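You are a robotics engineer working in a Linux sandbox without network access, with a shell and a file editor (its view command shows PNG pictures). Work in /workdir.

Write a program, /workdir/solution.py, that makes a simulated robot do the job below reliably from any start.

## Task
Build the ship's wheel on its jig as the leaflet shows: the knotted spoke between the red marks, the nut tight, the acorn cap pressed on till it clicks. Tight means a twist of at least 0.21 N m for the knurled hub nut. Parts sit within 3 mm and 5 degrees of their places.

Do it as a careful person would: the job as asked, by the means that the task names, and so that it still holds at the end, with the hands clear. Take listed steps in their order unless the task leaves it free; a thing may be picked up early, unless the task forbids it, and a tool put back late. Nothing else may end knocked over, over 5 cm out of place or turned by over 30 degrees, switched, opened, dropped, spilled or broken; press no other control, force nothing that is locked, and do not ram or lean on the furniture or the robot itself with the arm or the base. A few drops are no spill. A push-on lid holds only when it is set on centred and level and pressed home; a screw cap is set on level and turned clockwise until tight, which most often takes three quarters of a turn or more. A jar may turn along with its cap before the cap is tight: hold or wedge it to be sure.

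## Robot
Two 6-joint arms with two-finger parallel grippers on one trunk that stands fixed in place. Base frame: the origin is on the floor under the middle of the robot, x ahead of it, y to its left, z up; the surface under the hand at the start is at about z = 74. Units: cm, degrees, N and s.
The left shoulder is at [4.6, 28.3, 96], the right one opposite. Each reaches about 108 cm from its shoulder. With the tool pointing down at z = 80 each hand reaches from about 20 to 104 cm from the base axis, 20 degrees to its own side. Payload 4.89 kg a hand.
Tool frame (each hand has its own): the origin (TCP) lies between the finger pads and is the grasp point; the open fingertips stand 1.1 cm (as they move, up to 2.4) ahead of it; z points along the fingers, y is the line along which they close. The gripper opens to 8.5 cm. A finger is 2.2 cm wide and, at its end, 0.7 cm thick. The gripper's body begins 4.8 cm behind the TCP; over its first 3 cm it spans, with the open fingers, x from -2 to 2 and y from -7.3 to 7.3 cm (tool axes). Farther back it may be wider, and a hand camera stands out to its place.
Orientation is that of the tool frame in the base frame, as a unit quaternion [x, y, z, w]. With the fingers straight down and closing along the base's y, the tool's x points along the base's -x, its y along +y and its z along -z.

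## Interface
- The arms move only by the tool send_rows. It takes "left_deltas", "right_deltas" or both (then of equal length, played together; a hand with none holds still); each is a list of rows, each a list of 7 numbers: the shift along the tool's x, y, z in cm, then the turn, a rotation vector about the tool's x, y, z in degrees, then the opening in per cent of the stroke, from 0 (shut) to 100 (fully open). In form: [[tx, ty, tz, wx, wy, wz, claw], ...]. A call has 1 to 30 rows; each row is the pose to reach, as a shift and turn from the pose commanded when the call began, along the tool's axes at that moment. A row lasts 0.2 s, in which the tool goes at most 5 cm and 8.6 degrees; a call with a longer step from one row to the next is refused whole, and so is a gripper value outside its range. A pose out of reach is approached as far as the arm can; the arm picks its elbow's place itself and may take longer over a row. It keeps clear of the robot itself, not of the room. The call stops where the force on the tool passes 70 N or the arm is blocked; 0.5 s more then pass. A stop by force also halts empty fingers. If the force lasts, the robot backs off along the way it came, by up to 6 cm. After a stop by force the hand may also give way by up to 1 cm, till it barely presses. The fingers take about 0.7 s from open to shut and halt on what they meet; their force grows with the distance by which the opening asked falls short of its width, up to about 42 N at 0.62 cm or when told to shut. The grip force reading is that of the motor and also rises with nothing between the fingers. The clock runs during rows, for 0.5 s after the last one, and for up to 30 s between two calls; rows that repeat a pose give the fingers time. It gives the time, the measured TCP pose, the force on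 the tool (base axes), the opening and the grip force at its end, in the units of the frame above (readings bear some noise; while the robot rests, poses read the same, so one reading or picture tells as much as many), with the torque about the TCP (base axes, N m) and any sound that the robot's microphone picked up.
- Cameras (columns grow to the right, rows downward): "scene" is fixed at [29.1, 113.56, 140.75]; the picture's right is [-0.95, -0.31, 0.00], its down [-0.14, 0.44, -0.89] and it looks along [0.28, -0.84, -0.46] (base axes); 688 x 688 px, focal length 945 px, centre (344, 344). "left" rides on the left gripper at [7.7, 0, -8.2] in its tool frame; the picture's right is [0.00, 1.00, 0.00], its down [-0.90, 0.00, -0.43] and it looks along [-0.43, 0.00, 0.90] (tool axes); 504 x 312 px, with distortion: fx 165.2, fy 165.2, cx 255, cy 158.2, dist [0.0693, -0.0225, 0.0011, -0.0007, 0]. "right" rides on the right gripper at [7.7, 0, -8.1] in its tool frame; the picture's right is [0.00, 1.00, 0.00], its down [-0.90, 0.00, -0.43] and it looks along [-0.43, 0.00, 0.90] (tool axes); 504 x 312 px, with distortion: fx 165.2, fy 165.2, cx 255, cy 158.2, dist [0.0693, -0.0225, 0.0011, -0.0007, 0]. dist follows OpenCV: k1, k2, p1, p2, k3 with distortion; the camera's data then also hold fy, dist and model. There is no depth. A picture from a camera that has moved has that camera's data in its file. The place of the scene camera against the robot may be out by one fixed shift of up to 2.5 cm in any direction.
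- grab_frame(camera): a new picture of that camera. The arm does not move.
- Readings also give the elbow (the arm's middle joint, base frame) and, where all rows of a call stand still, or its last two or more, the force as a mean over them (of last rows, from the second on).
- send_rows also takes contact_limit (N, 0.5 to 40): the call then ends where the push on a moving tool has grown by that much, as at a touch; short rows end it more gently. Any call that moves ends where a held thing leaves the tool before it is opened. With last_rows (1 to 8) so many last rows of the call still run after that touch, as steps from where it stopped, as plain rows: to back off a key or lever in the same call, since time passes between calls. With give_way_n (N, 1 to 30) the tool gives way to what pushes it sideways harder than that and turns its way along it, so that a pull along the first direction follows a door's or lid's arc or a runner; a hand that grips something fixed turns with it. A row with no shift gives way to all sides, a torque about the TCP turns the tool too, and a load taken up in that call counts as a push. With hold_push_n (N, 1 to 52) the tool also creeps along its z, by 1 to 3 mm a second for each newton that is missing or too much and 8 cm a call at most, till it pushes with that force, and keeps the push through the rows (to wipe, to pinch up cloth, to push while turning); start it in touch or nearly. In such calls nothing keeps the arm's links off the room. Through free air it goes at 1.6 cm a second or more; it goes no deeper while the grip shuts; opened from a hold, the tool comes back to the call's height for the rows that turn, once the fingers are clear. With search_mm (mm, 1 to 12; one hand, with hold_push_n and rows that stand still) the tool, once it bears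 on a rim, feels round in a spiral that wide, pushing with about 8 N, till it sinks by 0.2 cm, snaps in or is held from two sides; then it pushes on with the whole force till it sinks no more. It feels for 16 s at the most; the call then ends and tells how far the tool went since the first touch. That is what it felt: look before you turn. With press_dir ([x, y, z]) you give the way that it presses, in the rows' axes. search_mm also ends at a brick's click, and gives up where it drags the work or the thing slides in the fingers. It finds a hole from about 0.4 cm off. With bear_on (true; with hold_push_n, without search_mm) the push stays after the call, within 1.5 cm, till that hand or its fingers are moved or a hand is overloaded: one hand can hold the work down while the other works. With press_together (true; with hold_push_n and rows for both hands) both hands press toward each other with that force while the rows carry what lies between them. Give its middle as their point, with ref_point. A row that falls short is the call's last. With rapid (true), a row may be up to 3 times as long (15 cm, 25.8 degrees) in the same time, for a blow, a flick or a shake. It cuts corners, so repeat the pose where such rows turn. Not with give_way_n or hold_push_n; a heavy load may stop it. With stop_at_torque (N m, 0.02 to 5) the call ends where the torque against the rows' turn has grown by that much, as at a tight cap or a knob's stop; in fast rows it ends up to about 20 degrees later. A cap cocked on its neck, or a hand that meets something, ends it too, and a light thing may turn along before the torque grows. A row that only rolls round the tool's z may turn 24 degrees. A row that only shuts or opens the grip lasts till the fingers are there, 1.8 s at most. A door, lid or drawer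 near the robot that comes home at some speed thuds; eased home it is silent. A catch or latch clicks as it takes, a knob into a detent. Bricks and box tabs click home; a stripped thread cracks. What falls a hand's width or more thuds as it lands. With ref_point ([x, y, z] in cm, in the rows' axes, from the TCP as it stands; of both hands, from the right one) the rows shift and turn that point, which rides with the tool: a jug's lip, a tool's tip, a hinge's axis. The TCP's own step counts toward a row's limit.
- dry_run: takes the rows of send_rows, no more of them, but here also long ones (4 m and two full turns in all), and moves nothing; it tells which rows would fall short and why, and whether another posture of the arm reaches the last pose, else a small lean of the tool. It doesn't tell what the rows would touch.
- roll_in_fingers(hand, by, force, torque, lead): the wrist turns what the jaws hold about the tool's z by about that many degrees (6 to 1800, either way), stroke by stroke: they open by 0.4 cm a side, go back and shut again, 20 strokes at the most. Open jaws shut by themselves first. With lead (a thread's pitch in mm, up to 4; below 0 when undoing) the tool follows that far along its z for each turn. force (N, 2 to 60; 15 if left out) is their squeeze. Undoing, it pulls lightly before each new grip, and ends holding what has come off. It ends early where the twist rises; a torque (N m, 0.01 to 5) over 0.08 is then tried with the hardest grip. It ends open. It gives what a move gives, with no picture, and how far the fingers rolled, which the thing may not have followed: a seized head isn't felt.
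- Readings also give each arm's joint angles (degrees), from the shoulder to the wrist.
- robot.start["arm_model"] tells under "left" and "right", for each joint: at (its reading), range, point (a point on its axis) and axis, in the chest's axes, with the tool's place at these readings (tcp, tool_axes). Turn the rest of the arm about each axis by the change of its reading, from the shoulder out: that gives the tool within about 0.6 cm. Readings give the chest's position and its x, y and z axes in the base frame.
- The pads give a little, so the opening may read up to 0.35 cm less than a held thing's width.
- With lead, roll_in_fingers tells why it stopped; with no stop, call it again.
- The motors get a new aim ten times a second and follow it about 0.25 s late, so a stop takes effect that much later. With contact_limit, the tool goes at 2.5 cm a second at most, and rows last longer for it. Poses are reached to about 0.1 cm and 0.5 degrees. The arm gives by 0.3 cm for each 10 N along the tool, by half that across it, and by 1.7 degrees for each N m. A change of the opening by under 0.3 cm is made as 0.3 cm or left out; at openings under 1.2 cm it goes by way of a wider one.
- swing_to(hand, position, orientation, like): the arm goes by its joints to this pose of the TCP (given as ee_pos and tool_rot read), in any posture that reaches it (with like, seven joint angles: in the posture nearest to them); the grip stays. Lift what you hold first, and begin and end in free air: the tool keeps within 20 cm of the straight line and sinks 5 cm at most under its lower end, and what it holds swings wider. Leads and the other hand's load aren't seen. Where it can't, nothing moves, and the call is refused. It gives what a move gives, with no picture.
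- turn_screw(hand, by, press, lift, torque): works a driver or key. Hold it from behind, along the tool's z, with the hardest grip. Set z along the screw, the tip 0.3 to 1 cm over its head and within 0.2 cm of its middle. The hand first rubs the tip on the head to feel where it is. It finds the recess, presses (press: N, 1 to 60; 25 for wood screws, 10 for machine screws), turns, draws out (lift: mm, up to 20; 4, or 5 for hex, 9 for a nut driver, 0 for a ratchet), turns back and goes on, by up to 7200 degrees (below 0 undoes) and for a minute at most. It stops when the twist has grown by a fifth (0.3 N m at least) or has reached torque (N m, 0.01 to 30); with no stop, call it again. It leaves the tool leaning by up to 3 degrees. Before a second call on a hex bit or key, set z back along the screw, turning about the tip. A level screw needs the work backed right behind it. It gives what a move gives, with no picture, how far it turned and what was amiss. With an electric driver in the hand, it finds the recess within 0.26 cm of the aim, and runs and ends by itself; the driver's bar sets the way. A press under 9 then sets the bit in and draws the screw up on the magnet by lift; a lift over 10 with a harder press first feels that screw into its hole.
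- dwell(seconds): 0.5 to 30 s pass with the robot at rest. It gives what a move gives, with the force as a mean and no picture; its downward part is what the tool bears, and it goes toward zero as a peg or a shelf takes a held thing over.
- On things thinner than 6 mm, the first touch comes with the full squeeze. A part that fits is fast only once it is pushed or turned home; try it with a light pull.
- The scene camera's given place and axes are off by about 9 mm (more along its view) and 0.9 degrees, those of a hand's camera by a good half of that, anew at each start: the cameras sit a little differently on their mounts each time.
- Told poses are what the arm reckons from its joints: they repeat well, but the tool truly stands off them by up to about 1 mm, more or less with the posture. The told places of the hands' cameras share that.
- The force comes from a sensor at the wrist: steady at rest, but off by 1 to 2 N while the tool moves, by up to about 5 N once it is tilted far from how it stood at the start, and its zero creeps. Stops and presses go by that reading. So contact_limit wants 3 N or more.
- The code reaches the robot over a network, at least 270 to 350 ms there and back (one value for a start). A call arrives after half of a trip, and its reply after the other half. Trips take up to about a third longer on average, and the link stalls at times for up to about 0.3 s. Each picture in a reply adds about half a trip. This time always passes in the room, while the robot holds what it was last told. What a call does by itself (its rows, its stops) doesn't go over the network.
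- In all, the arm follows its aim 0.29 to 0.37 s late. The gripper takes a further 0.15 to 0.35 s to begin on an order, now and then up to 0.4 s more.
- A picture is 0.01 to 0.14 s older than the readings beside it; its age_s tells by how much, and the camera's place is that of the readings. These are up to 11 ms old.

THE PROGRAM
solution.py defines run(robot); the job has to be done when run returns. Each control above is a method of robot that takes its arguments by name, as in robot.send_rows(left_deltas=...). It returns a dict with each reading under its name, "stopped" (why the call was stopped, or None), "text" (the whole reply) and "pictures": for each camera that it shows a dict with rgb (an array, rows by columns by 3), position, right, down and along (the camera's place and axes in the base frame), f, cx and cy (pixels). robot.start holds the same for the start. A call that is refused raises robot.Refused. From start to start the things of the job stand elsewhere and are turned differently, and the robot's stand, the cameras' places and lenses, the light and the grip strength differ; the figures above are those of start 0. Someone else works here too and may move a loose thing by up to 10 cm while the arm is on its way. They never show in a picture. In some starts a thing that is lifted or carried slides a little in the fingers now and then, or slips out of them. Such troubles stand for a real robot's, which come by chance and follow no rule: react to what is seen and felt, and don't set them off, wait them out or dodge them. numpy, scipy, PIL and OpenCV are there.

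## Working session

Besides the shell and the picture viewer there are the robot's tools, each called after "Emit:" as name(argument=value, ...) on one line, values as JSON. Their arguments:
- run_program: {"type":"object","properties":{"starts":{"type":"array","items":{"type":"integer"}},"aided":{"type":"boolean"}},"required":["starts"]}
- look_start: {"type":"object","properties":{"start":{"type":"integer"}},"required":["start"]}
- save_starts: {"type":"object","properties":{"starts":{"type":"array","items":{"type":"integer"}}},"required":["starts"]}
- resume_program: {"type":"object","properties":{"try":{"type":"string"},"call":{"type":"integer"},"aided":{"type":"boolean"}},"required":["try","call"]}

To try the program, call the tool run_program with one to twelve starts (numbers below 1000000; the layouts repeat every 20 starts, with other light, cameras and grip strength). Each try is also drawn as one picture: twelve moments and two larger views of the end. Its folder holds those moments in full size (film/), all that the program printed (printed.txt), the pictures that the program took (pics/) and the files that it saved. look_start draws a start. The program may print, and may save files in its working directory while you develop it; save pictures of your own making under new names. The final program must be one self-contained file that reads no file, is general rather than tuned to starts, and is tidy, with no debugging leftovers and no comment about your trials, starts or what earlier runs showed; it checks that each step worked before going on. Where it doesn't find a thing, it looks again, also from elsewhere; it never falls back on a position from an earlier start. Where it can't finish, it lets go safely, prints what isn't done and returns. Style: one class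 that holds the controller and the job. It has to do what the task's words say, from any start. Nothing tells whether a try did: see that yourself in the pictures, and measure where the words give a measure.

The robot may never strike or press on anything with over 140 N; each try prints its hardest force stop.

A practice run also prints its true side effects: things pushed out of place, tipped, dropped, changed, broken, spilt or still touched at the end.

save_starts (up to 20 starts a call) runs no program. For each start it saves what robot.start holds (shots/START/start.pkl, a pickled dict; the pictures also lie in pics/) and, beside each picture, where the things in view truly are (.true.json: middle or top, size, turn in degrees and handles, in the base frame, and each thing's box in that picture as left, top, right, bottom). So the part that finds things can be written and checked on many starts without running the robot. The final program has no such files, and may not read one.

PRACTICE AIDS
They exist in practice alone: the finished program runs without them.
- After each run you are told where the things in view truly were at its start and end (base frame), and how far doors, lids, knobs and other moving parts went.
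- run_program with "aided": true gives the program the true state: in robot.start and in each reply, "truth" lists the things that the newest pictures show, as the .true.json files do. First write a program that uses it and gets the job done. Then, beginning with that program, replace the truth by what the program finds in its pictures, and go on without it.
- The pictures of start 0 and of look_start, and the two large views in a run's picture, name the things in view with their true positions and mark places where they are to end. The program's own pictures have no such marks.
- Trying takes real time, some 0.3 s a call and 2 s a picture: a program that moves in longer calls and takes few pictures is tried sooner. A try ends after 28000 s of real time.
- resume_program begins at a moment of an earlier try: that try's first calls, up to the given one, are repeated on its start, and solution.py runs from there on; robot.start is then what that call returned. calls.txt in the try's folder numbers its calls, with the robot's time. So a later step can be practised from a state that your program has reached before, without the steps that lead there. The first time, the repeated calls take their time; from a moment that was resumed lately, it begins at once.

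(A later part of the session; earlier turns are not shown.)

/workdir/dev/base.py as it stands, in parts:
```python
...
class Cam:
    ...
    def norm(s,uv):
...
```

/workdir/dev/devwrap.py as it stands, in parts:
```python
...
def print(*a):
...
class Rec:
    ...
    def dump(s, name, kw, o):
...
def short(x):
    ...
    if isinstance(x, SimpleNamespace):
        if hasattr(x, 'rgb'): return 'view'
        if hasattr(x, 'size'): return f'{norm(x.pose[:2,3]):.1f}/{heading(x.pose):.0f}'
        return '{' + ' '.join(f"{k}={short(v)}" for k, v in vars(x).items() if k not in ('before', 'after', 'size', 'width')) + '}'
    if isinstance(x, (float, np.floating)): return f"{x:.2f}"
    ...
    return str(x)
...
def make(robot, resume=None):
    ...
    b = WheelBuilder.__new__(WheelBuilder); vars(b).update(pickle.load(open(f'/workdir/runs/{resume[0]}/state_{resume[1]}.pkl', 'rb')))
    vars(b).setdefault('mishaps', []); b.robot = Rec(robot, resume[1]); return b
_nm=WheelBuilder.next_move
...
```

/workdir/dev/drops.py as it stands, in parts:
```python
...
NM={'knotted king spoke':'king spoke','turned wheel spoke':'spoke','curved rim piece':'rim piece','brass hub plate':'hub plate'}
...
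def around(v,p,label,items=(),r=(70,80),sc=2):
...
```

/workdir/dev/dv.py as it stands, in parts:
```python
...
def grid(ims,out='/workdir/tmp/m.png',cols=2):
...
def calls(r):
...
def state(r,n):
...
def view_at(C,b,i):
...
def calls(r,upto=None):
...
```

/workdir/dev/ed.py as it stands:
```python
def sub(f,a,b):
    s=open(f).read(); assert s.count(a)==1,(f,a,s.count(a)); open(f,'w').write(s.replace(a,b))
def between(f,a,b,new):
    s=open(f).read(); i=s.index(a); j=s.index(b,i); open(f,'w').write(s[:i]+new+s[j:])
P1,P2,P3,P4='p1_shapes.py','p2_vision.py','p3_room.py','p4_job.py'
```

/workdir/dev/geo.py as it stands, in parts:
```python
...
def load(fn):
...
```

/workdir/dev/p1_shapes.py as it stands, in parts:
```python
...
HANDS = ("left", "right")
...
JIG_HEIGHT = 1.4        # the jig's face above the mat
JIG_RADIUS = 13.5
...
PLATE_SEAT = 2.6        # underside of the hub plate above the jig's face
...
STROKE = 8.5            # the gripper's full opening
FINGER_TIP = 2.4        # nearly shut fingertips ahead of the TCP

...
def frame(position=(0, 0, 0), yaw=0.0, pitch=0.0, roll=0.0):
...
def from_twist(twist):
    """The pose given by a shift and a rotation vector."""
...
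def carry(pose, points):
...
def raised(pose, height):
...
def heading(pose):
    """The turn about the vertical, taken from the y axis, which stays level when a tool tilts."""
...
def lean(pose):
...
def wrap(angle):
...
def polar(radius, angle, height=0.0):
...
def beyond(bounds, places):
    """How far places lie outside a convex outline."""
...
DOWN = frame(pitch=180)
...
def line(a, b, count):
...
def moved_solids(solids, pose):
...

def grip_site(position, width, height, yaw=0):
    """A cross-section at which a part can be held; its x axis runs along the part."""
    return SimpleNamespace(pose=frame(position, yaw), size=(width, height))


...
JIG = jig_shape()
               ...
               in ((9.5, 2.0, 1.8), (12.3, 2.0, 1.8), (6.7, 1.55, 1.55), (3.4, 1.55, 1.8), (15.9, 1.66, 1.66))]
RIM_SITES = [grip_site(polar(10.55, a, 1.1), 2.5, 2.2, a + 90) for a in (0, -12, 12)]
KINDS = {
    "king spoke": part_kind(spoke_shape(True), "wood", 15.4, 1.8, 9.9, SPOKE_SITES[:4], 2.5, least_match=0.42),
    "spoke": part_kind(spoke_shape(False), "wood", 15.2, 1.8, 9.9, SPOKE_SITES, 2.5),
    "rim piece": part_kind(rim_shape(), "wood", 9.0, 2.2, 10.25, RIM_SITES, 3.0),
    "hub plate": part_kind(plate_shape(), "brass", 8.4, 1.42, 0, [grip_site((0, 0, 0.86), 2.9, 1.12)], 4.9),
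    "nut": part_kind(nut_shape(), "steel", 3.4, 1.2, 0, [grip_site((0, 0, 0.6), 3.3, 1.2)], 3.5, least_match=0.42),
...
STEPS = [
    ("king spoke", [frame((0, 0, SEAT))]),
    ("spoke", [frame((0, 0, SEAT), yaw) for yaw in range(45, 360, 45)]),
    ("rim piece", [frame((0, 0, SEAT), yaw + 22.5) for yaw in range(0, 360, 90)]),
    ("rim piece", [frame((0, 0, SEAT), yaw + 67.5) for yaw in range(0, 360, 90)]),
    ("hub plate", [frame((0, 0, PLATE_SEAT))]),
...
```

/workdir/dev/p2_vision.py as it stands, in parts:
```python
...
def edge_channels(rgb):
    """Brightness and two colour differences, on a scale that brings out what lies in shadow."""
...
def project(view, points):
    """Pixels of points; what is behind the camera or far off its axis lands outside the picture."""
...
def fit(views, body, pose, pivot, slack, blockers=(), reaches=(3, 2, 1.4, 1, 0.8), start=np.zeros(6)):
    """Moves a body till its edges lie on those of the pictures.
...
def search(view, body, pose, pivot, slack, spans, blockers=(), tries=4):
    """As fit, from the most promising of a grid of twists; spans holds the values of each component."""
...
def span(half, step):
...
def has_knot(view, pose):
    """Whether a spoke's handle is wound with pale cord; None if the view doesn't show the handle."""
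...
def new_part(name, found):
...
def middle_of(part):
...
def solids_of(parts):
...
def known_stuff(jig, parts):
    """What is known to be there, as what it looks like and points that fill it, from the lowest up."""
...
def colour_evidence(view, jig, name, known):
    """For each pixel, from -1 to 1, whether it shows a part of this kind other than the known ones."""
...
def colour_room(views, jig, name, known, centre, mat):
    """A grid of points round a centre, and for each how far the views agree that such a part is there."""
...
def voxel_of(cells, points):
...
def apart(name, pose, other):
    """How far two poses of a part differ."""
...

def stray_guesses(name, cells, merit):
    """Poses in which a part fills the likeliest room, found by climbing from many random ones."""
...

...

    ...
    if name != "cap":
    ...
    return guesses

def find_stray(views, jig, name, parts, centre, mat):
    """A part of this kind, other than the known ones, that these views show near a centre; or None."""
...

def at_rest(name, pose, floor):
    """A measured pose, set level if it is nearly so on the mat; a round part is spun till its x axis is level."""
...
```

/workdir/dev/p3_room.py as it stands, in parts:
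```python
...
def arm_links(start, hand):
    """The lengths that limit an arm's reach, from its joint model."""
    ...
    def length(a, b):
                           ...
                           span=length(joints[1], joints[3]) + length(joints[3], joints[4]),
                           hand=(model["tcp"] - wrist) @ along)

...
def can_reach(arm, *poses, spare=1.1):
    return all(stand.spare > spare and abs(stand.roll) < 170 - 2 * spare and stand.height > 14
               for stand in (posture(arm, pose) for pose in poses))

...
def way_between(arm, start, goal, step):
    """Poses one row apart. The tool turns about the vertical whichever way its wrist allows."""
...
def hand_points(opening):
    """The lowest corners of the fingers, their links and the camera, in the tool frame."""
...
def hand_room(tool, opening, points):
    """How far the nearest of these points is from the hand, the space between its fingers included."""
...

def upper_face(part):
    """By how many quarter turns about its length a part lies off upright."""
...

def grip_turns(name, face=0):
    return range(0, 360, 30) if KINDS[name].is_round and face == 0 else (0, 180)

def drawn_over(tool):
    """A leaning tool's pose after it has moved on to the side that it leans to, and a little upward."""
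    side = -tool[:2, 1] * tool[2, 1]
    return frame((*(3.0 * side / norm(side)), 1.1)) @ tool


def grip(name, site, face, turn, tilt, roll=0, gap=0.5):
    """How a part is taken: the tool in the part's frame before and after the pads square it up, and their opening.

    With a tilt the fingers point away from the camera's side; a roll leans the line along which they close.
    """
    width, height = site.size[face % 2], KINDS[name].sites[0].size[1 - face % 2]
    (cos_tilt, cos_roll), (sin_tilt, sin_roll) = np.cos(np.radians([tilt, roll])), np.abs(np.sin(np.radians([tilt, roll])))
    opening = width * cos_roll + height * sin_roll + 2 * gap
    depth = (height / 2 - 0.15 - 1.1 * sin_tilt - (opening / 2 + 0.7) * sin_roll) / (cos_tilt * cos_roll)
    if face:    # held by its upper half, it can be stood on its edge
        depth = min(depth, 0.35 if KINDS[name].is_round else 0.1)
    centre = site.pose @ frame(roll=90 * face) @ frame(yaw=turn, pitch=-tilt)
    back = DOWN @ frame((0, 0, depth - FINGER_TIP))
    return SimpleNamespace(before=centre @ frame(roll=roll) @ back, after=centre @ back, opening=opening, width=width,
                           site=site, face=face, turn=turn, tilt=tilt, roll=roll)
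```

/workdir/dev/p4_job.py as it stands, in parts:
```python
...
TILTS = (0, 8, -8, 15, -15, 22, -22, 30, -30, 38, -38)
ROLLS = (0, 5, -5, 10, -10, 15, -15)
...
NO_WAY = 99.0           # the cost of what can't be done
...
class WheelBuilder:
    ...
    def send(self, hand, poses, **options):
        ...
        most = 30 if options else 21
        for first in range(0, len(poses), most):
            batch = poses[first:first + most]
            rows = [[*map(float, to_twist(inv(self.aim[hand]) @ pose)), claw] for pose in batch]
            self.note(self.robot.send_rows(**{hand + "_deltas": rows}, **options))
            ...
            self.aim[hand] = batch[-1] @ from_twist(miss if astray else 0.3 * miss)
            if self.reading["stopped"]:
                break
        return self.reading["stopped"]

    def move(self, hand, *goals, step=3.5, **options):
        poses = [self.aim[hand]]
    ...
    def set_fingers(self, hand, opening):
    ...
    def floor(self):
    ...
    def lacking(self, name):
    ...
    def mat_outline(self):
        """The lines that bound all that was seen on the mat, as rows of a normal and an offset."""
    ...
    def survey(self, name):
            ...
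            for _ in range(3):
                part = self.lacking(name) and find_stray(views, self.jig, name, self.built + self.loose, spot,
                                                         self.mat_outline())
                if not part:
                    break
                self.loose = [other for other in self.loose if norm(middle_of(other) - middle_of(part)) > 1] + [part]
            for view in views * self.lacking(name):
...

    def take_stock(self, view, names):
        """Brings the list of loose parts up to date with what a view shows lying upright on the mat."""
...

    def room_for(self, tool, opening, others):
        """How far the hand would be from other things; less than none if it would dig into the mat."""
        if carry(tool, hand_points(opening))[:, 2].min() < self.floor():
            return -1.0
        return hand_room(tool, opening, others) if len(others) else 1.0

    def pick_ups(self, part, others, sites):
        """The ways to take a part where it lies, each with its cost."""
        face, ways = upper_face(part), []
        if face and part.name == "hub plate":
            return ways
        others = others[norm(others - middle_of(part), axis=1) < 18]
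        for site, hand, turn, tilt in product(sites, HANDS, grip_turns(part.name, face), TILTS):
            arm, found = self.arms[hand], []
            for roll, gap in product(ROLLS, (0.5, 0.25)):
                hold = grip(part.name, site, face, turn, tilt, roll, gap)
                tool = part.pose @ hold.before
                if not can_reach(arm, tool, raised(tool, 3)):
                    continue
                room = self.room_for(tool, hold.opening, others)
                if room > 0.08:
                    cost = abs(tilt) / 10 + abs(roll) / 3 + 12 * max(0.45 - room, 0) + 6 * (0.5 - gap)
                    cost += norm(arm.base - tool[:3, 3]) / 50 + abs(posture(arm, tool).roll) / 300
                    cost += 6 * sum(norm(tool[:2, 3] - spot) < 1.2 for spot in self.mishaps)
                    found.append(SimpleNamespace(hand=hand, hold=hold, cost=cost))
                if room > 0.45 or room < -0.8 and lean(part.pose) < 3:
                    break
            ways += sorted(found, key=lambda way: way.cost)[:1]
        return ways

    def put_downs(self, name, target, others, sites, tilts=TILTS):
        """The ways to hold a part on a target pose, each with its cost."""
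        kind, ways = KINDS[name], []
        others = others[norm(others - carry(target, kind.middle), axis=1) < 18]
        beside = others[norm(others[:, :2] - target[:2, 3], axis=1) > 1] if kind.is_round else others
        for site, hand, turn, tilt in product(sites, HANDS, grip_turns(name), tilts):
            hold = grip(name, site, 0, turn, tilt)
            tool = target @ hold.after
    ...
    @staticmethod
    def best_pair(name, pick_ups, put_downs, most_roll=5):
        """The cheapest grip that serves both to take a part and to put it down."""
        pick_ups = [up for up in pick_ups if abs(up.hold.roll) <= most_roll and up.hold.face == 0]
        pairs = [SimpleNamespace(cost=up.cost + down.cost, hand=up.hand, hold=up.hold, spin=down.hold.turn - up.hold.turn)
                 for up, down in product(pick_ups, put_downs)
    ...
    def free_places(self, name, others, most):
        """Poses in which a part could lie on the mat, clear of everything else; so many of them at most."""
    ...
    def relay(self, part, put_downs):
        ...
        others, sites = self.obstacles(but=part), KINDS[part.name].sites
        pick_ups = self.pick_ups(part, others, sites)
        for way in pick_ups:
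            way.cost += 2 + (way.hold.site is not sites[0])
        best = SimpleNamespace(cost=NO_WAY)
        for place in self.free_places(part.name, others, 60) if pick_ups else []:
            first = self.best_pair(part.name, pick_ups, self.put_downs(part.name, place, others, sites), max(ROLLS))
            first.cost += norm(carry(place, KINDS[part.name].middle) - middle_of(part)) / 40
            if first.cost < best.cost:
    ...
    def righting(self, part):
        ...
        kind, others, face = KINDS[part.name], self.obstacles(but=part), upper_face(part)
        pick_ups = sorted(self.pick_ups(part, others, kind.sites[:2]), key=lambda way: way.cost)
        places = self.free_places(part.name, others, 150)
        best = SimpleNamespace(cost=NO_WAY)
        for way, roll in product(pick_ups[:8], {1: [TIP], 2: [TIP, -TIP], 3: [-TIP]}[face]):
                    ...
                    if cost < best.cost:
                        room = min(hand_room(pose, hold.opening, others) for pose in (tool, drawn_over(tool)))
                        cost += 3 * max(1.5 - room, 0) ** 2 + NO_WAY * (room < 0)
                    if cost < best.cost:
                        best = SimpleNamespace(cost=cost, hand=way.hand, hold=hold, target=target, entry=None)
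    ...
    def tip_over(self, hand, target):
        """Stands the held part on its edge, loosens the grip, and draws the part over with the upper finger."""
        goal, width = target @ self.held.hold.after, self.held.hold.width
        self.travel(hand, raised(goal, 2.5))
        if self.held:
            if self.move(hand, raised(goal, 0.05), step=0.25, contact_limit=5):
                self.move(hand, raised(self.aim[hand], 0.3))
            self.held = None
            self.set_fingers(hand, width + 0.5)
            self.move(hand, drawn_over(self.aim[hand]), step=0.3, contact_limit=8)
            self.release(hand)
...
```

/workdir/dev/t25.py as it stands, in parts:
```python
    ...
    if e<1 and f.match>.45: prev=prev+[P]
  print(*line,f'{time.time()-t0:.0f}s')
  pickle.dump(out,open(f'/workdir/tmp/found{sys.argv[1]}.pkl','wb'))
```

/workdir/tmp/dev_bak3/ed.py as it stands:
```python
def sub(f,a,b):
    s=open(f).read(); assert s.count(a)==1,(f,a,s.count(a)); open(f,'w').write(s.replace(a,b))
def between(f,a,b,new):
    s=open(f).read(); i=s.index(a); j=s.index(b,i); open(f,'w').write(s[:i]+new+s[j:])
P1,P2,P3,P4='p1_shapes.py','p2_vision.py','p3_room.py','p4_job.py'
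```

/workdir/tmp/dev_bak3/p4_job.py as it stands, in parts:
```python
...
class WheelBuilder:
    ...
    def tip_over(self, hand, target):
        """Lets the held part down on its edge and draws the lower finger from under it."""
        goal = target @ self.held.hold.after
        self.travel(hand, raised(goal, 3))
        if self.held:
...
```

```bash
cd /workdir/dev && grep -l "meet the other" ../runs/0{15,16,17,21}_*/*.txt | grep -v calls; cat > t33.py <<'E'
from dv import *
CASES=[('021_start4005',318),('021_start4006',405),('021_start4008',466),('021_start4009',545),('021_start4012',300),('021_start4015',72),('021_start4019',733)]
def case(r,n,k=5):
    b=state(r,n); C=calls(r,n+3*k+4)
    views=[view_at(C,b,i) for i in range(n+1,len(C)) if C[i][0]=='grab_frame'][:k]
    return b,views
if __name__=='__main__':
    from drops import around
    out={}; ims=[]
    for r,n in CASES:
        b,views=case(r,n); out[r[-4:]]=(b,views)
        for v in (views[0],views[1],views[3]): ims.append(around(v,np.r_[b.last_seen[:2],79],r[-4:],r=(62,62),sc=2))
    pickle.dump(out,open('/workdir/tmp/cases.pkl','wb')); grid(ims,cols=6)
E
python3 t33.py
```

```text
../runs/021_start4003/log.txt
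```

View /workdir/tmp/m.png

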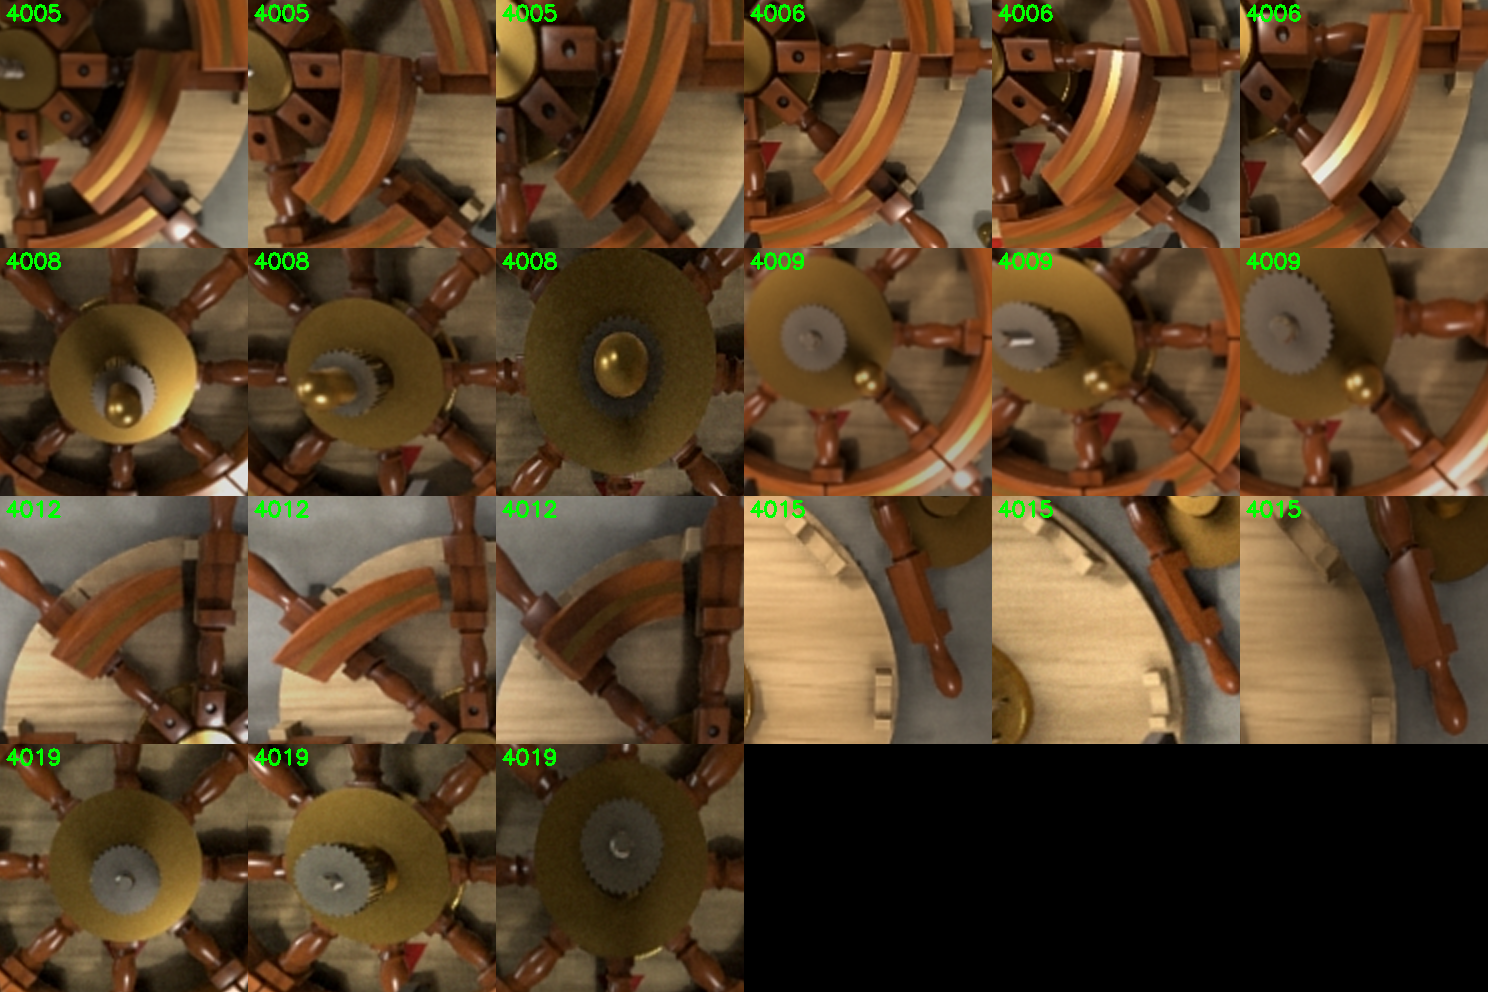

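```bash
cd /workdir/dev && cat > t34.py <<'E'
import dv
from drops import *
K=pickle.load(open('/workdir/tmp/cases.pkl','rb')); ims=[]
for k,true in (('4005',(68.5,5.8,80.2)),('4006',(74.1,12.3,80.1))):
    b,views=K[k]; name='rim piece'; kind=KINDS[name]; real=b.built+b.loose
    known=known_stuff(b.jig,real)
    cells,merit=colour_room(views,b.jig,name,known,b.last_seen,b.mat_outline())
    G=stray_guesses(name,cells,merit)
    P=frame(true,62)@frame(-kind.middle); print(k,'colour at truth',merit[voxel_of(cells,carry(P,kind.telltale))].mean())
    print(len(G),[(carry(g,kind.middle).round(1).tolist(),round(float(merit[voxel_of(cells,carry(g,kind.telltale))].mean()),2)) for g in G[:6]])
    log=[]; f0=dv.fit
    def spy(*a,**k):
        r=f0(*a,**k); log.append(r); return r
    dv.fit=spy; r=dv.find_stray(views,b.jig,name,real,b.last_seen,b.mat_outline()); dv.fit=f0
    for r in log[-6:-4]+sorted(log[:-6],key=lambda r:-r.match)[:2]: print('  ',carry(r.pose,kind.middle),round(lean(r.pose)),'m %.2f c %.2f n %d w %.2f'%(r.match,r.colour,r.count,r.worth))
    for v in views[:3]:
        e=colour_evidence(v,b.jig,name,known); u=project(v,np.array([true]))[0].astype(int); u=np.clip(u,(90,90),(414,222))
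        ims.append(cv2.cvtColor(np.uint8(127+127*np.clip(e,-1,1))[u[1]-90:u[1]+90,u[0]-90:u[0]+90],cv2.COLOR_GRAY2BGR))
        ims.append(around(v,true,k,r=(90,90),sc=1))
grid(ims,cols=6)
E
python3 t34.py; awk '/^STATE 238/,/^STATE 255/' ../runs/021_start4019/log.txt | cut -c1-230 | sed -n '12,40p'
```

```text
4005 colour at truth 0.4706417463641456
100 [([67.8, 6.3, 80.2], 0.57), ([67.9, 6.3, 79.5], 0.52), ([68.5, 5.8, 80.4], 0.55), ([68.4, 5.9, 80.1], 0.55), ([68.0, 6.3, 80.4], 0.52), ([68.2, 6.2, 79.6], 0.54)]
   [68.57  5.76 80.08] 4 m 0.70 c 0.48 n 101 w 2.11
   [68.57  5.76 80.08] 4 m 0.70 c 0.48 n 101 w 2.11
   [68.55  5.76 80.08] 4 m 0.70 c 0.48 n 100 w 2.10
   [68.55  5.77 80.07] 4 m 0.69 c 0.48 n 103 w 2.10
4006 colour at truth 0.49225557845807644
100 [([74.0, 13.0, 79.6], 0.67), ([73.7, 13.0, 80.1], 0.7), ([73.9, 13.2, 79.9], 0.7), ([73.3, 13.2, 80.4], 0.68), ([74.0, 13.2, 79.7], 0.68), ([73.9, 13.1, 79.9], 0.71)]
   [73.86 13.13 79.58] 82 m 0.25 c 0.67 n 88 w 0.73
   [73.87 13.13 79.58] 82 m 0.25 c 0.67 n 88 w 0.73
   [74.58 12.79 79.75] 82 m 0.31 c 0.62 n 85 w 0.91
   [73.91 13.11 79.57] 82 m 0.31 c 0.67 n 92 w 0.91
find_stray(spoke) -> {name=spoke pose=[52.47 10.84 76.31 y-98.1 l87.7] match=0.68 count=125} 6s
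plan() -> {cost=1.47 hand=left hold={opening=2.80 site=9.5/-0 face=3 turn=0 tilt=0 roll=0} target=[53.37 10.42 75.95 y60.0 l50.0] entry=None part={name=spoke pose=[52.47 10.84 76.31 y-98.1 l87.7] match=0.68 count=125}}
  #249 send_rows l n=10  [58.17, 18.65, 81.91] F [-0.3, 0.3, 0.1] M [-0.04, -0.03, 0.03] w 2.81 0.1 q7 71.0 t 614.0  
  #250 grab_frame
  #251 send_rows l n=1  [58.08, 18.61, 80.47] F [-0.3, 0.0, 0.1] M [0.01, -0.04, 0.03] w 2.81 0.0 q7 70.9 t 615.9  
  #252 send_rows l n=6 {'contact_limit': 8} [58.07, 18.62, 78.42] F [-0.4, 0.2, 0.2] M [-0.03, -0.06, 0.03] w 2.81 0.1 q7 70.9 t 618.1  
  #253 send_rows l n=1  [58.08, 18.64, 78.41] F [-0.1, 0.1, 0.2] M [0.01, -0.04, 0.03] w 1.81 30.1 q7 70.7 t 619.6  
way_out() -> [-1.21  0.7   0.  ]
  #254 send_rows l n=10 {'contact_limit': 14} [56.81, 19.32, 79.91] F [-0.1, -0.2, -0.3] M [0.04, 0.0, 0.02] w 0.0 22.6 q7 70.2 t 621.7 stopped in row 7 (left hand): the held thing left the tool; the comman 
pick(left) -> False 26s
  #255 send_rows l n=3  [56.79, 19.3, 88.02] F [-0.1, -0.1, -0.9] M [0.0, -0.01, 0.03] w 0.0 23.4 q7 70.2 t 623.3  
MOVE False real 977
STATE 255 open 16
```

View /workdir/tmp/m.png

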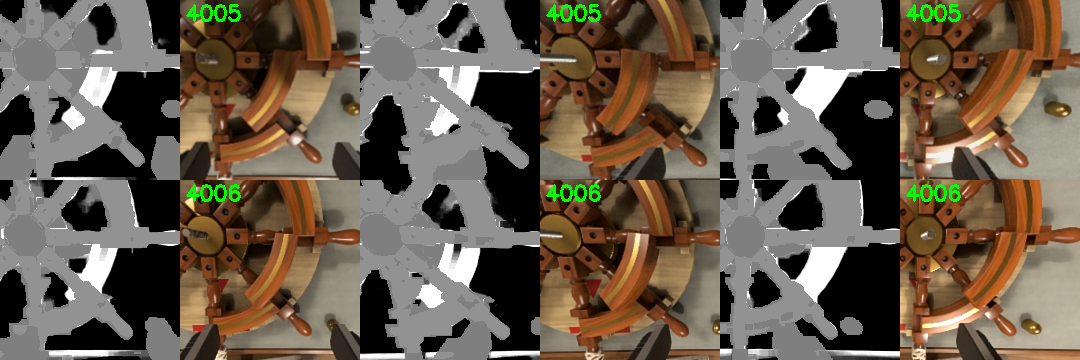

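```bash
cd /workdir/dev && cat > harvest2.py <<'E'
"""Surveys after drops, with the truth, from aided runs."""
from dv import *
from drops import NM
import re
os.makedirs('/workdir/strays',exist_ok=True)
for d in sorted(glob.glob('/workdir/runs/'+sys.argv[1])):
    T=open(d+'/log.txt').read(); C=calls(d); moves=re.split(r'(?m)^STATE ',T)[1:]
    for prev,m in zip(moves,moves[1:]):
        if 'find_stray' not in m or not re.search('FORCED DROP|left the tool',prev): continue
        n=int(m.split()[0]); b=state(d,n); name=re.search(r'find_stray\(([a-z ]+)\)',m).group(1)
        idx=[i for i in range(n+1,min(n+30,len(C))) if C[i][0]=='grab_frame'][:5]
        views=[view_at(C,b,i) for i in idx]
        known=[middle_of(p) for p in b.built+b.loose]
        c=[t for i in idx for t in C[i][2].get('truth') or [] if NM.get(t['name'])==name and min(norm(k-t['centre']) for k in known)>.6]
        true=min(c,key=lambda t:norm(b.last_seen[:2]-t['centre'][:2])) if c else None
        for v in views: v.rgb=v.rgb.astype(np.float16); v.channels=None
        pickle.dump((vars(b),views,name,true),open(f'/workdir/strays/{d[-4:]}_{n}.pkl','wb'))
E
python3 harvest2.py '021_*'; ls ../strays | wc -l
cat > /tmp/e.py <<'E'
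from ed import *
# finder
between(P2,'def stray_guesses(name, cells, merit):','def at_rest(','''def stray_guesses(name, cells, merit, dice, upright):
    """Poses in which a part fills the likeliest room, found by climbing from many random ones."""
    kind = KINDS[name]
    body = dice.permutation(kind.telltale)[:80] - kind.middle

    def scores(turns, places, points=body):
        leaning = upright * np.maximum(0.8 - turns[..., 2, 2], 0)
        return merit[voxel_of(cells, points @ turns.swapaxes(-1, -2) + places[..., None, :])].mean(-1) - leaning

    odds = np.maximum(merit.ravel(), 1e-4).astype(float)
    turns = Rotation.random(80000, random_state=dice).as_matrix()
    if name != "cap":
        turns = turns[turns[:, 2, 2] > 0.6 if kind.is_round else np.abs(turns[:, 2] @ kind.sites[0].pose[:3, 0]) < 0.75]
    places = dice.choice(cells.reshape(-1, 3), len(turns), p=odds / odds.sum())
    places -= np.einsum("nij,nj->ni", turns, dice.choice(body, len(turns)))
    best = np.argsort(-scores(turns, places, body[:20]))[:500]
    turns, places = turns[best], places[best]
    for size in np.geomspace(0.7, 0.1, 12):
        steps = size * dice.normal(size=(len(turns), 20, 6)) * (np.arange(20) > 0)[:, None]
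        twists = Rotation.from_rotvec(min(3 / kind.length, 0.6) * steps[..., 3:].reshape(-1, 3)).as_matrix()
        turns, places = turns[:, None] @ twists.reshape(-1, 20, 3, 3), places[:, None] + 0.6 * steps[..., :3]
        best = np.arange(len(turns)), scores(turns, places).argmax(1)
        turns, places = turns[best], places[best]
    guesses, score = [], scores(turns, places)
    for i in np.argsort(-score):
        pose = np.vstack([np.c_[turns[i], places[i] - turns[i] @ kind.middle], (0, 0, 0, 1)])
        if score[i] > 0.04 and len(guesses) < 70 and all(apart(name, pose, other) > 0.7 for other in guesses):
            guesses.append(pose)
    return guesses


def variations(name, dice):
    """Changes of a part's pose that lead out of a nearly right fit: flips, rolls, slides along itself, and chance."""
    axis = frame(KINDS[name].middle, heading(KINDS[name].sites[0].pose))
    changes = [frame(yaw=yaw, roll=roll) for yaw, roll in product((0, 180), range(0, 360, 45))]
    changes += [from_twist(twist) for twist in dice.normal(0, (0.8, 0.4, 0.4, 25, 8, 5), (30, 6))]
    return ([axis @ change @ inv(axis) for change in changes]
            + [frame(yaw=5.4 * slide) if name == "rim piece" else frame((slide, 0, 0)) for slide in span(2.2, 0.4)])


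def find_stray(views, jig, name, parts, centre, mat):
    """A part of this kind, other than the known ones, that these views show near a centre; or None."""
    kind, dice = KINDS[name], np.random.default_rng(0)
    cells, merit = colour_room(views, jig, name, known_stuff(jig, parts), centre, mat)
    solids = np.vstack([moved_solids(JIG.solids, jig)] + solids_of(parts))
    few = views if kind.is_round else views[:3]

    def tried(pose, views, reaches=(3, 2, 1.4, 1)):
        pivot = frame(carry(pose, kind.middle))
        near = solids[(solids[..., :3] @ pivot[:3, 3] - solids[..., 3]).max(1) < kind.length / 2 + 2]
        found = fit(views, kind.shape, pose, pivot, (1, 1, 1, 15, 15, 15), [near], reaches)
        found.colour = merit[voxel_of(cells, carry(found.pose, kind.telltale))].mean()
        found.worth = found.match * np.clip(found.colour, 0, 0.4) ** 0.3 * found.count ** 0.3
        return found

    def best_of(fits):
        return max(fits, key=lambda found: found.worth)

    results = []
    for upright in (False, True, False, True, False):
        fits = [tried(pose, few) for pose in stray_guesses(name, cells, merit, dice, upright)]
        for _ in range(4 if fits else 0):
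            start = best_of(fits)
            fits += [tried(start.pose @ change, few) for change in variations(name, dice)]
            if best_of(fits).worth < 1.02 * start.worth:
                break
        results += [tried(found.pose, views, (1.4, 1, 0.8)) for found in sorted(fits, key=lambda found: -found.worth)[:6]]
        if not results or best_of(results).match > 0.65 or upright and max(found.colour for found in results) < 0.2:
            break
    if not results or (best := best_of(results)).match < kind.least_match + 0.04 or best.colour < 0.12:
        return None
    if name == "king spoke":
        knots = [has_knot(view, best.pose) for view in views]
        name = name if knots.count(True) >= knots.count(False) else "spoke"
    best.pose = at_rest(name, best.pose, jig[2, 3] - JIG_HEIGHT)
    return new_part(name, best)


def find_on_hub(views, jig, name, parts):
    """A round part that has fallen over the stud, or a cap that stands on the plate, where colour tells nothing."""
    kind, seat = KINDS[name], next(seats[0] for other, seats in STEPS if other == name)
    poses = [raised(seat, height) for height in (0, 0.4, 0.8)]
    if name == "cap":
        poses += [frame(polar(r, a, PLATE_SEAT + 0.31)) for r, a in product((2.6, 3.2, 3.8), range(0, 360, 10))]
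    blockers = [moved_solids(JIG.solids, jig)] + solids_of(parts)
    best = max((fit(views, kind.shape, jig @ pose, jig @ pose, (0.3, 0.3, 0.1, 1, 1, 1e-3), blockers) for pose in poses),
               key=lambda found: found.match * (found.count > 25))
    return new_part(name, best) if best.match > 0.58 else None


''')
E
PYTHONPATH=. python3 /tmp/e.py
cat > t35.py <<'E'
import dv
from dv import *
def load(f):
    d,views,name,true=pickle.load(open(f,'rb')); b=WheelBuilder.__new__(WheelBuilder); vars(b).update(d)
    for v in views: v.rgb=v.rgb.astype(np.float32); v.channels=edge_channels(v.rgb)
    return b,views,name,true
if __name__=='__main__':
    out={}; line=[]; t0=time.time()
    for f in sorted(glob.glob('/workdir/strays/'+(sys.argv[2] if len(sys.argv)>2 else '*')))[int(sys.argv[1])::2]:
        b,views,name,true=load(f); k=os.path.basename(f)[:-4]; t1=time.time()
        spot=np.r_[b.last_seen[:2],b.jig[2,3]]
        hub=KINDS[name].is_round and find_on_hub(views,b.jig,name,b.built+b.loose)
        P=hub or find_stray(views,b.jig,name,b.built+b.loose,spot,b.mat_outline())
        if not P: line.append(f'\n{k} {name} none {true and true["centre"]}|'); continue
        e=norm(middle_of(P)-true['centre']) if true else -1; out[k]=P
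        good=true and e<.45 and abs(lean(P.pose)-true.get('tilt',0))<8 and P.match>.6
        line.append(f'{P.match:.2f}' if good else f'\n{k} {name[:5]} {"hub" if hub else ""} m{P.match:.2f} err{e:.1f} lean{lean(P.pose):.0f}/{true and true.get("tilt")} {middle_of(P)} {time.time()-t1:.0f}s |')
    print(*line,f'{time.time()-t0:.0f}s'); pickle.dump(out,open(f'/workdir/tmp/stray{sys.argv[1]}.pkl','wb'))
E
cat > two.sh <<'E'
export OMP_NUM_THREADS=1; f=$1; shift; (timeout 1700 python3 $f 0 "$@" > ../tmp/a.txt 2>&1 & timeout 1700 python3 $f 1 "$@" > ../tmp/b.txt 2>&1; wait); cat ../tmp/a.txt ../tmp/b.txt
E
bash two.sh t35.py
```

```text
50
0.72 0.80 0.73 0.66 0.74 0.70 0.80 0.82 0.78 0.77 
4008_466 cap hub m0.66 err-1.0 lean0/None [75.44 -5.1  83.14] 6s | 0.69 0.69 0.62 0.74 0.65 0.79 
4014_521 nut  m0.65 err-1.0 lean0/None [ 76.61 -26.18  75.76] 9s | 0.77 0.80 0.66 0.68 0.76 0.72 
4019_733 nut hub m0.67 err-1.0 lean0/None [70.62 -5.02 81.84] 0s | 157s
0.74 
4001_522 nut  m0.77 err-1.0 lean24/None [ 68.71 -12.08  80.56] 3s | 0.60 0.68 0.77 0.80 0.79 0.75 0.69 0.81 0.67 0.74 
4009_545 cap none None| 0.74 0.69 0.73 0.75 0.67 0.73 
4017_492 nut  m0.68 err-1.0 lean1/None [ 79.71 -12.37  80.07] 4s | 0.73 0.70 0.68 0.67 0.72 163s
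```

```bash
cd /workdir/dev && cat > t36.py <<'E'
from t35 import *
from drops import around
b,views,name,true=load('/workdir/strays/4009_545.pkl'); kind=KINDS[name]; jig=b.jig
bl=[moved_solids(JIG.solids,jig)]+solids_of(b.built)
poses=[frame(polar(r,a,PLATE_SEAT+.31)) for r,a in product((2.6,3.2,3.8),range(0,360,10))]
for slack in ((0.3,0.3,0.1,1,1,1e-3),(.5,.5,.3,10,10,1e-3)):
    F=sorted((fit(views,kind.shape,jig@p,jig@p,slack,bl) for p in poses),key=lambda f:-f.match)
    for f in F[:3]+F[10:11]: print(carry(inv(jig),f.pose[:3,3]),round(lean(f.pose)),round(f.match,2),f.count)
grid([around(v,F[0].pose[:3,3],'',[(kind.shape,F[0].pose,(0,255,0))],r=(28,28),sc=5) for v in views],cols=5)
E
python3 t36.py
```

```text
[2.42 2.97 2.69] 0 0.47 28
[2.02 2.71 2.86] 0 0.34 27
[1.92 3.01 2.87] 0 0.3 36
[3.18 1.99 2.97] 0 0.2 37
[2.49 3.02 2.49] 3 0.52 27
[2.28 2.79 2.49] 6 0.47 25
[1.01 2.41 2.6 ] 5 0.32 22
[2.31 1.28 3.06] 10 0.23 32
```

View /workdir/tmp/m.png

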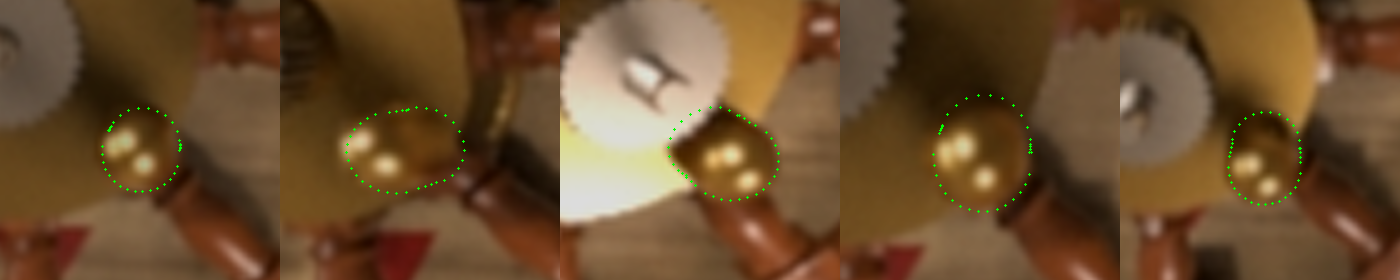

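```bash
cd /workdir/dev && cat > /tmp/e.py <<'E'
from ed import *
sub(P2,"return new_part(name, best) if best.match > 0.58 else None","return new_part(name, best) if best.match > 0.42 else None")
sub(P2,"frame(polar(r, a, PLATE_SEAT + 0.31))","frame(polar(r, a, PLATE_SEAT + 0.2))")
sub(P4,'''                part = self.lacking(name) and find_stray(views, self.jig, name, self.built + self.loose, spot,
                                                         self.mat_outline())
                if not part:
                    break
''','''                part = self.lacking(name) and self.find_missing(views, name, spot)
                if not part:
                    break
''')
sub(P4,'''    def take_stock(self, view, names):''','''    def find_missing(self, views, name, spot):
        known = self.built + self.loose
        found = [find_stray(views, self.jig, name, known, spot, self.mat_outline())]
        if KINDS[name].is_round and norm(spot - self.jig[:3, 3]) < JIG_RADIUS:
            found.append(find_on_hub(views, self.jig, name, known))
        return max(filter(None, found), key=lambda part: part.match, default=None)

    def take_stock(self, view, names):''')
# sites
sub(P1,'''def grip_site(position, width, height, yaw=0):
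    """A cross-section at which a part can be held; its x axis runs along the part."""
    return SimpleNamespace(pose=frame(position, yaw), size=(width, height))''','''def grip_site(position, width, height, yaw=0):
    """A cross-section at which a part can be held; its x axis runs along the part."""
    return SimpleNamespace(pose=frame(position, yaw), size=(width, height), is_round=width == height)''')
sub(P1,"for a in (0, -12, 12)]","for a in (0, -7, 7, -14, 14)]")
between(P3,'def upper_face(part):','def grip_turns(','''def roll_of(part):
    """By how much a part is rolled about its length."""
    up = (part.pose @ KINDS[part.name].sites[0].pose)[2, :3]
    return np.degrees(np.arctan2(-up[1], up[2]))


def upper_face(part):
    """By how many quarter turns about its length a part lies off upright."""
    if part.name in ("hub plate", "nut") and lean(part.pose) < 70:
        return 0
    return round(roll_of(part) / 90) % 4


''')
s=open(P3).read(); i=s.index('def drawn_over(tool):')
s=s[:i]+'''def drawn_over(tool):
    """The poses by which a leaning tool's upper finger follows a part over its edge."""
    side = -tool[:2, 1] * tool[2, 1]
    return [frame((*(across * side / norm(side)), up)) @ tool for across, up in ((1.1, 0.4), (2.4, 0.45))]


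def grip(name, site, face, turn, tilt, roll=0, gap=0.5, back=0.0):
    """How a part is taken: the tool in the part's frame before and after the pads square it up, and their opening.

    With a tilt the fingers point away from the camera's side; a roll leans the line along which they close.
    They stop short of the part's underside by back. firm tells whether they reach down far enough to hold it.
    """
    width, height = site.size[face % 2], site.size[1 - face % 2]
    (cos_tilt, cos_roll), (sin_tilt, sin_roll) = np.cos(np.radians([tilt, roll])), np.abs(np.sin(np.radians([tilt, roll])))
    depth = (KINDS[name].sites[0].size[1 - face % 2] / 2 - 0.15 - 1.1 * sin_tilt) / cos_tilt
    if face:    # held by its upper part, it can be stood on its edge
        depth = min(depth, 0.35 if KINDS[name].is_round else 0.2)
    depth -= back
    spread = width if site.is_round else width * cos_roll + height * sin_roll
    least = 0.15 if site.is_round else 0.5 - (height * cos_roll - width * sin_roll) / 2
    centre = site.pose @ frame(roll=90 * face) @ frame(yaw=turn, pitch=-tilt)
    tool = DOWN @ frame((0, 0, depth - FINGER_TIP))
    return SimpleNamespace(before=centre @ frame(roll=roll) @ tool, after=centre @ tool, opening=spread + 2 * gap,
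                           width=width, site=site, face=face, turn=turn, tilt=tilt, roll=roll, back=back,
                           firm=depth + 0.6 * sin_tilt >= least)
'''
open(P3,'w').write(s)
between(P4,'    def room_for(self','    def put_downs(self','''    def room_for(self, tool, opening, others):
        """How far the hand would be from other things; less than none if it would dig into the mat."""
        if carry(tool, hand_points(opening))[:, 2].min() < self.floor() + 0.05:
            return -1.0
        return hand_room(tool, opening, others) if len(others) else 1.0

    def pick_ups(self, part, others, sites):
        """The ways to take a part where it lies, each with its cost."""
        face, ways = upper_face(part), []
        if face and part.name == "hub plate":
            return ways
        away = norm(others - middle_of(part), axis=1)
        through = KINDS[part.name].is_round * (norm(carry(inv(part.pose), others)[:, :2], axis=1) < 0.8)
        others, askew = others[(away < 18) & (through == 0)], wrap(roll_of(part) - 90 * face)
        for site, hand, turn, tilt in product(sites, HANDS, grip_turns(part.name, face), TILTS):
            arm, best, level = self.arms[hand], SimpleNamespace(cost=NO_WAY), askew * np.cos(np.radians(turn))
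            rolls = ROLLS + tuple(level + roll for roll in ROLLS if abs(level + roll) > 18)
            for cost, roll, gap, back in sorted((min(abs(roll) / 3, 5 + abs(roll) / 20) + 6 * (0.5 - gap) + 4 * back, roll, gap, back)
                                                for roll, gap, back in product(rolls, (0.5, 0.25), (0, 0.2, 0.45, 0.7, 0.95))):
                if cost >= best.cost:
                    break
                hold = grip(part.name, site, face, turn, tilt, roll, gap, back)
                tool = part.pose @ hold.before
                if hold.firm and can_reach(arm, tool, raised(tool, 3)):
                    room = self.room_for(tool, hold.opening, others)
                    cost += 12 * max(0.45 - room, 0)
                    if room > 0.08 and cost < best.cost:
                        best = SimpleNamespace(hand=hand, hold=hold, cost=cost)
            if best.cost < NO_WAY:
                tool = part.pose @ best.hold.before
                best.cost += abs(tilt) / 10 + norm(arm.base - tool[:3, 3]) / 50 + abs(posture(arm, tool).roll) / 300
                best.cost += 6 * sum(norm(tool[:2, 3] - spot) < 1.2 for spot in self.mishaps)
                best.cost += (site is not KINDS[part.name].sites[0]) + site.is_round
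                ways.append(best)
        return ways

''')
sub(P4,'''    def best_pair(name, pick_ups, put_downs, most_roll=5):
        """The cheapest grip that serves both to take a part and to put it down."""
        pick_ups = [up for up in pick_ups if abs(up.hold.roll) <= most_roll and up.hold.face == 0]
''','''    def best_pair(name, pick_ups, put_downs, to_seat=True):
        """The cheapest grip that serves both to take a part and to put it down. A seat calls for a full, square one."""
        pick_ups = [up for up in pick_ups if not to_seat or abs(up.hold.roll) <= 5 and up.hold.back < 0.3]
''')
sub(P4,'''        pick_ups = self.pick_ups(part, others, sites)
        for way in pick_ups:
            way.cost += 2 + (way.hold.site is not sites[0])
        best =''','''        pick_ups = self.pick_ups(part, others, sites)
        best =''')
sub(P4,"others, sites), max(ROLLS))\n            first.cost += norm(","others, sites), False)\n            first.cost += 2 + norm(")
sub(P4,"self.pick_ups(part, others, kind.sites[:2])","self.pick_ups(part, others, kind.sites)")
sub(P4,'''                        room = min(hand_room(pose, hold.opening, others) for pose in (tool, drawn_over(tool)))
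                        cost += 3 * max(1.5 - room, 0) ** 2 + NO_WAY * (room < 0)
''','''                        end = drawn_over(tool)[-1]
                        room = min(hand_room(tool, hold.opening, others), hand_room(end, hold.opening, others),
                                   2 - beyond(mat, carry(end, hand_points(hold.opening)[:6])[:, :2]).max())
                        cost += 3 * max(1.5 - room, 0) ** 2 + NO_WAY * (room < 0)
''')
sub(P4,"        places = self.free_places(part.name, others, 150)\n","        places, mat = self.free_places(part.name, others, 150), self.mat_outline()\n")
sub(P4,"self.move(hand, drawn_over(self.aim[hand]), step=0.3, contact_limit=8)","self.move(hand, *drawn_over(self.aim[hand]), step=0.25, contact_limit=6)")
sub(P4,"self.set_fingers(hand, width + 0.5)","self.set_fingers(hand, self.width(hand) + 0.45)")
sub(P4,"        goal, width = target @ self.held.hold.after, self.held.hold.width\n","        goal = target @ self.held.hold.after\n")
sub(P4,"if self.move(hand, raised(goal, 0.05), step=0.25, contact_limit=5):","if self.move(hand, goal, step=0.25, contact_limit=5):")
# reach: keep off the other arm
sub(P3,'''                           hand=(model["tcp"] - wrist) @ along)''','''                           hand=(model["tcp"] - wrist) @ along, inward=1 if hand == "right" else -1)''')
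sub(P3,'''    return all(stand.spare > spare and abs(stand.roll) < 170 - 2 * spare and stand.height > 14
               for stand in (posture(arm, pose) for pose in poses))''','''    """Whether these poses lie within the arm's stretch and roll, with its forearm clear of the table and the other arm."""
    return all(stand.spare > spare and abs(stand.roll) < 170 - 2 * spare and stand.height > 14
               and arm.inward * stand.bearing < MOST_INWARD for stand in (posture(arm, pose) for pose in poses))''')
sub(P1,"FINGER_TIP = 2.4 ","MOST_INWARD = 38        # an arm that swings farther across would near the parked one\nFINGER_TIP = 2.4 ")
between(P4,'        for first in range(0, len(poses), most):','            rows = [[','''        while poses:
            batch, poses = poses[:most], poses[most:]
''')
sub(P4,'''            if self.reading["stopped"]:
                break
        return self.reading["stopped"]''','''            if self.reading["stopped"]:
                break
            if poses and astray:
                poses = way_between(self.arms[hand], self.aim[hand], poses[0], 0.3) + poses[1:]
        return self.reading["stopped"]''')
E
PYTHONPATH=. python3 /tmp/e.py
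cat >> dv.py <<'E'
def upgrade(b):
    for h in HANDS: b.arms[h].inward=1 if h=='right' else -1
    return b
_state=state
def state(r,n): return upgrade(_state(r,n))
E
sed -i "s/    vars(b).setdefault('mishaps', \[\]); b.robot/    for h in HANDS: b.arms[h].inward=1 if h=='right' else -1\n&/" devwrap.py; sed -i "s/'size', 'width')/'size', 'width', 'firm')/" devwrap.py
cat > t37.py <<'E'
from dv import *
import re
mx=[]
for d in sorted(glob.glob('/workdir/runs/021_*')):
    C=calls(d); st=C[0][2]; arms={h:arm_links(st,h) for h in HANDS}; out=[]
    for i,c in enumerate(C):
        if c[0]=='send_rows':
            h='left' if 'left_deltas' in c[1] else 'right'; T=tool(c[2],h)
            out.append((round(arms[h].inward*posture(arms[h],T).bearing),i,h[0]))
    print(d[-4:],sorted(out)[::-1][:3],max(o for o in out if o[1]>40))
E
python3 t37.py
```

```text
4001 [(46, 281, 'r'), (46, 280, 'r'), (46, 279, 'r')] (46, 281, 'r')
4003 [(57, 97, 'l'), (57, 96, 'l'), (57, 95, 'l')] (57, 97, 'l')
4004 [(55, 95, 'l'), (55, 94, 'l'), (55, 93, 'l')] (55, 95, 'l')
4005 [(40, 27, 'r'), (40, 5, 'l'), (36, 21, 'r')] (33, 259, 'r')
4006 [(40, 30, 'r'), (39, 22, 'r'), (34, 303, 'r')] (34, 303, 'r')
4008 [(37, 13, 'l'), (37, 5, 'l'), (37, 4, 'l')] (31, 225, 'l')
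4009 [(38, 29, 'r'), (37, 21, 'r'), (36, 47, 'l')] (36, 47, 'l')
4012 [(35, 29, 'r'), (35, 5, 'l'), (35, 4, 'l')] (34, 318, 'l')
4014 [(37, 5, 'l'), (36, 13, 'l'), (36, 4, 'l')] (35, 65, 'r')
4015 [(43, 20, 'l'), (42, 28, 'l'), (39, 19, 'l')] (36, 186, 'l')
4017 [(39, 337, 'l'), (39, 336, 'l'), (39, 335, 'l')] (39, 337, 'l')
4019 [(40, 7, 'l'), (39, 13, 'l'), (34, 27, 'r')] (33, 133, 'l')
```

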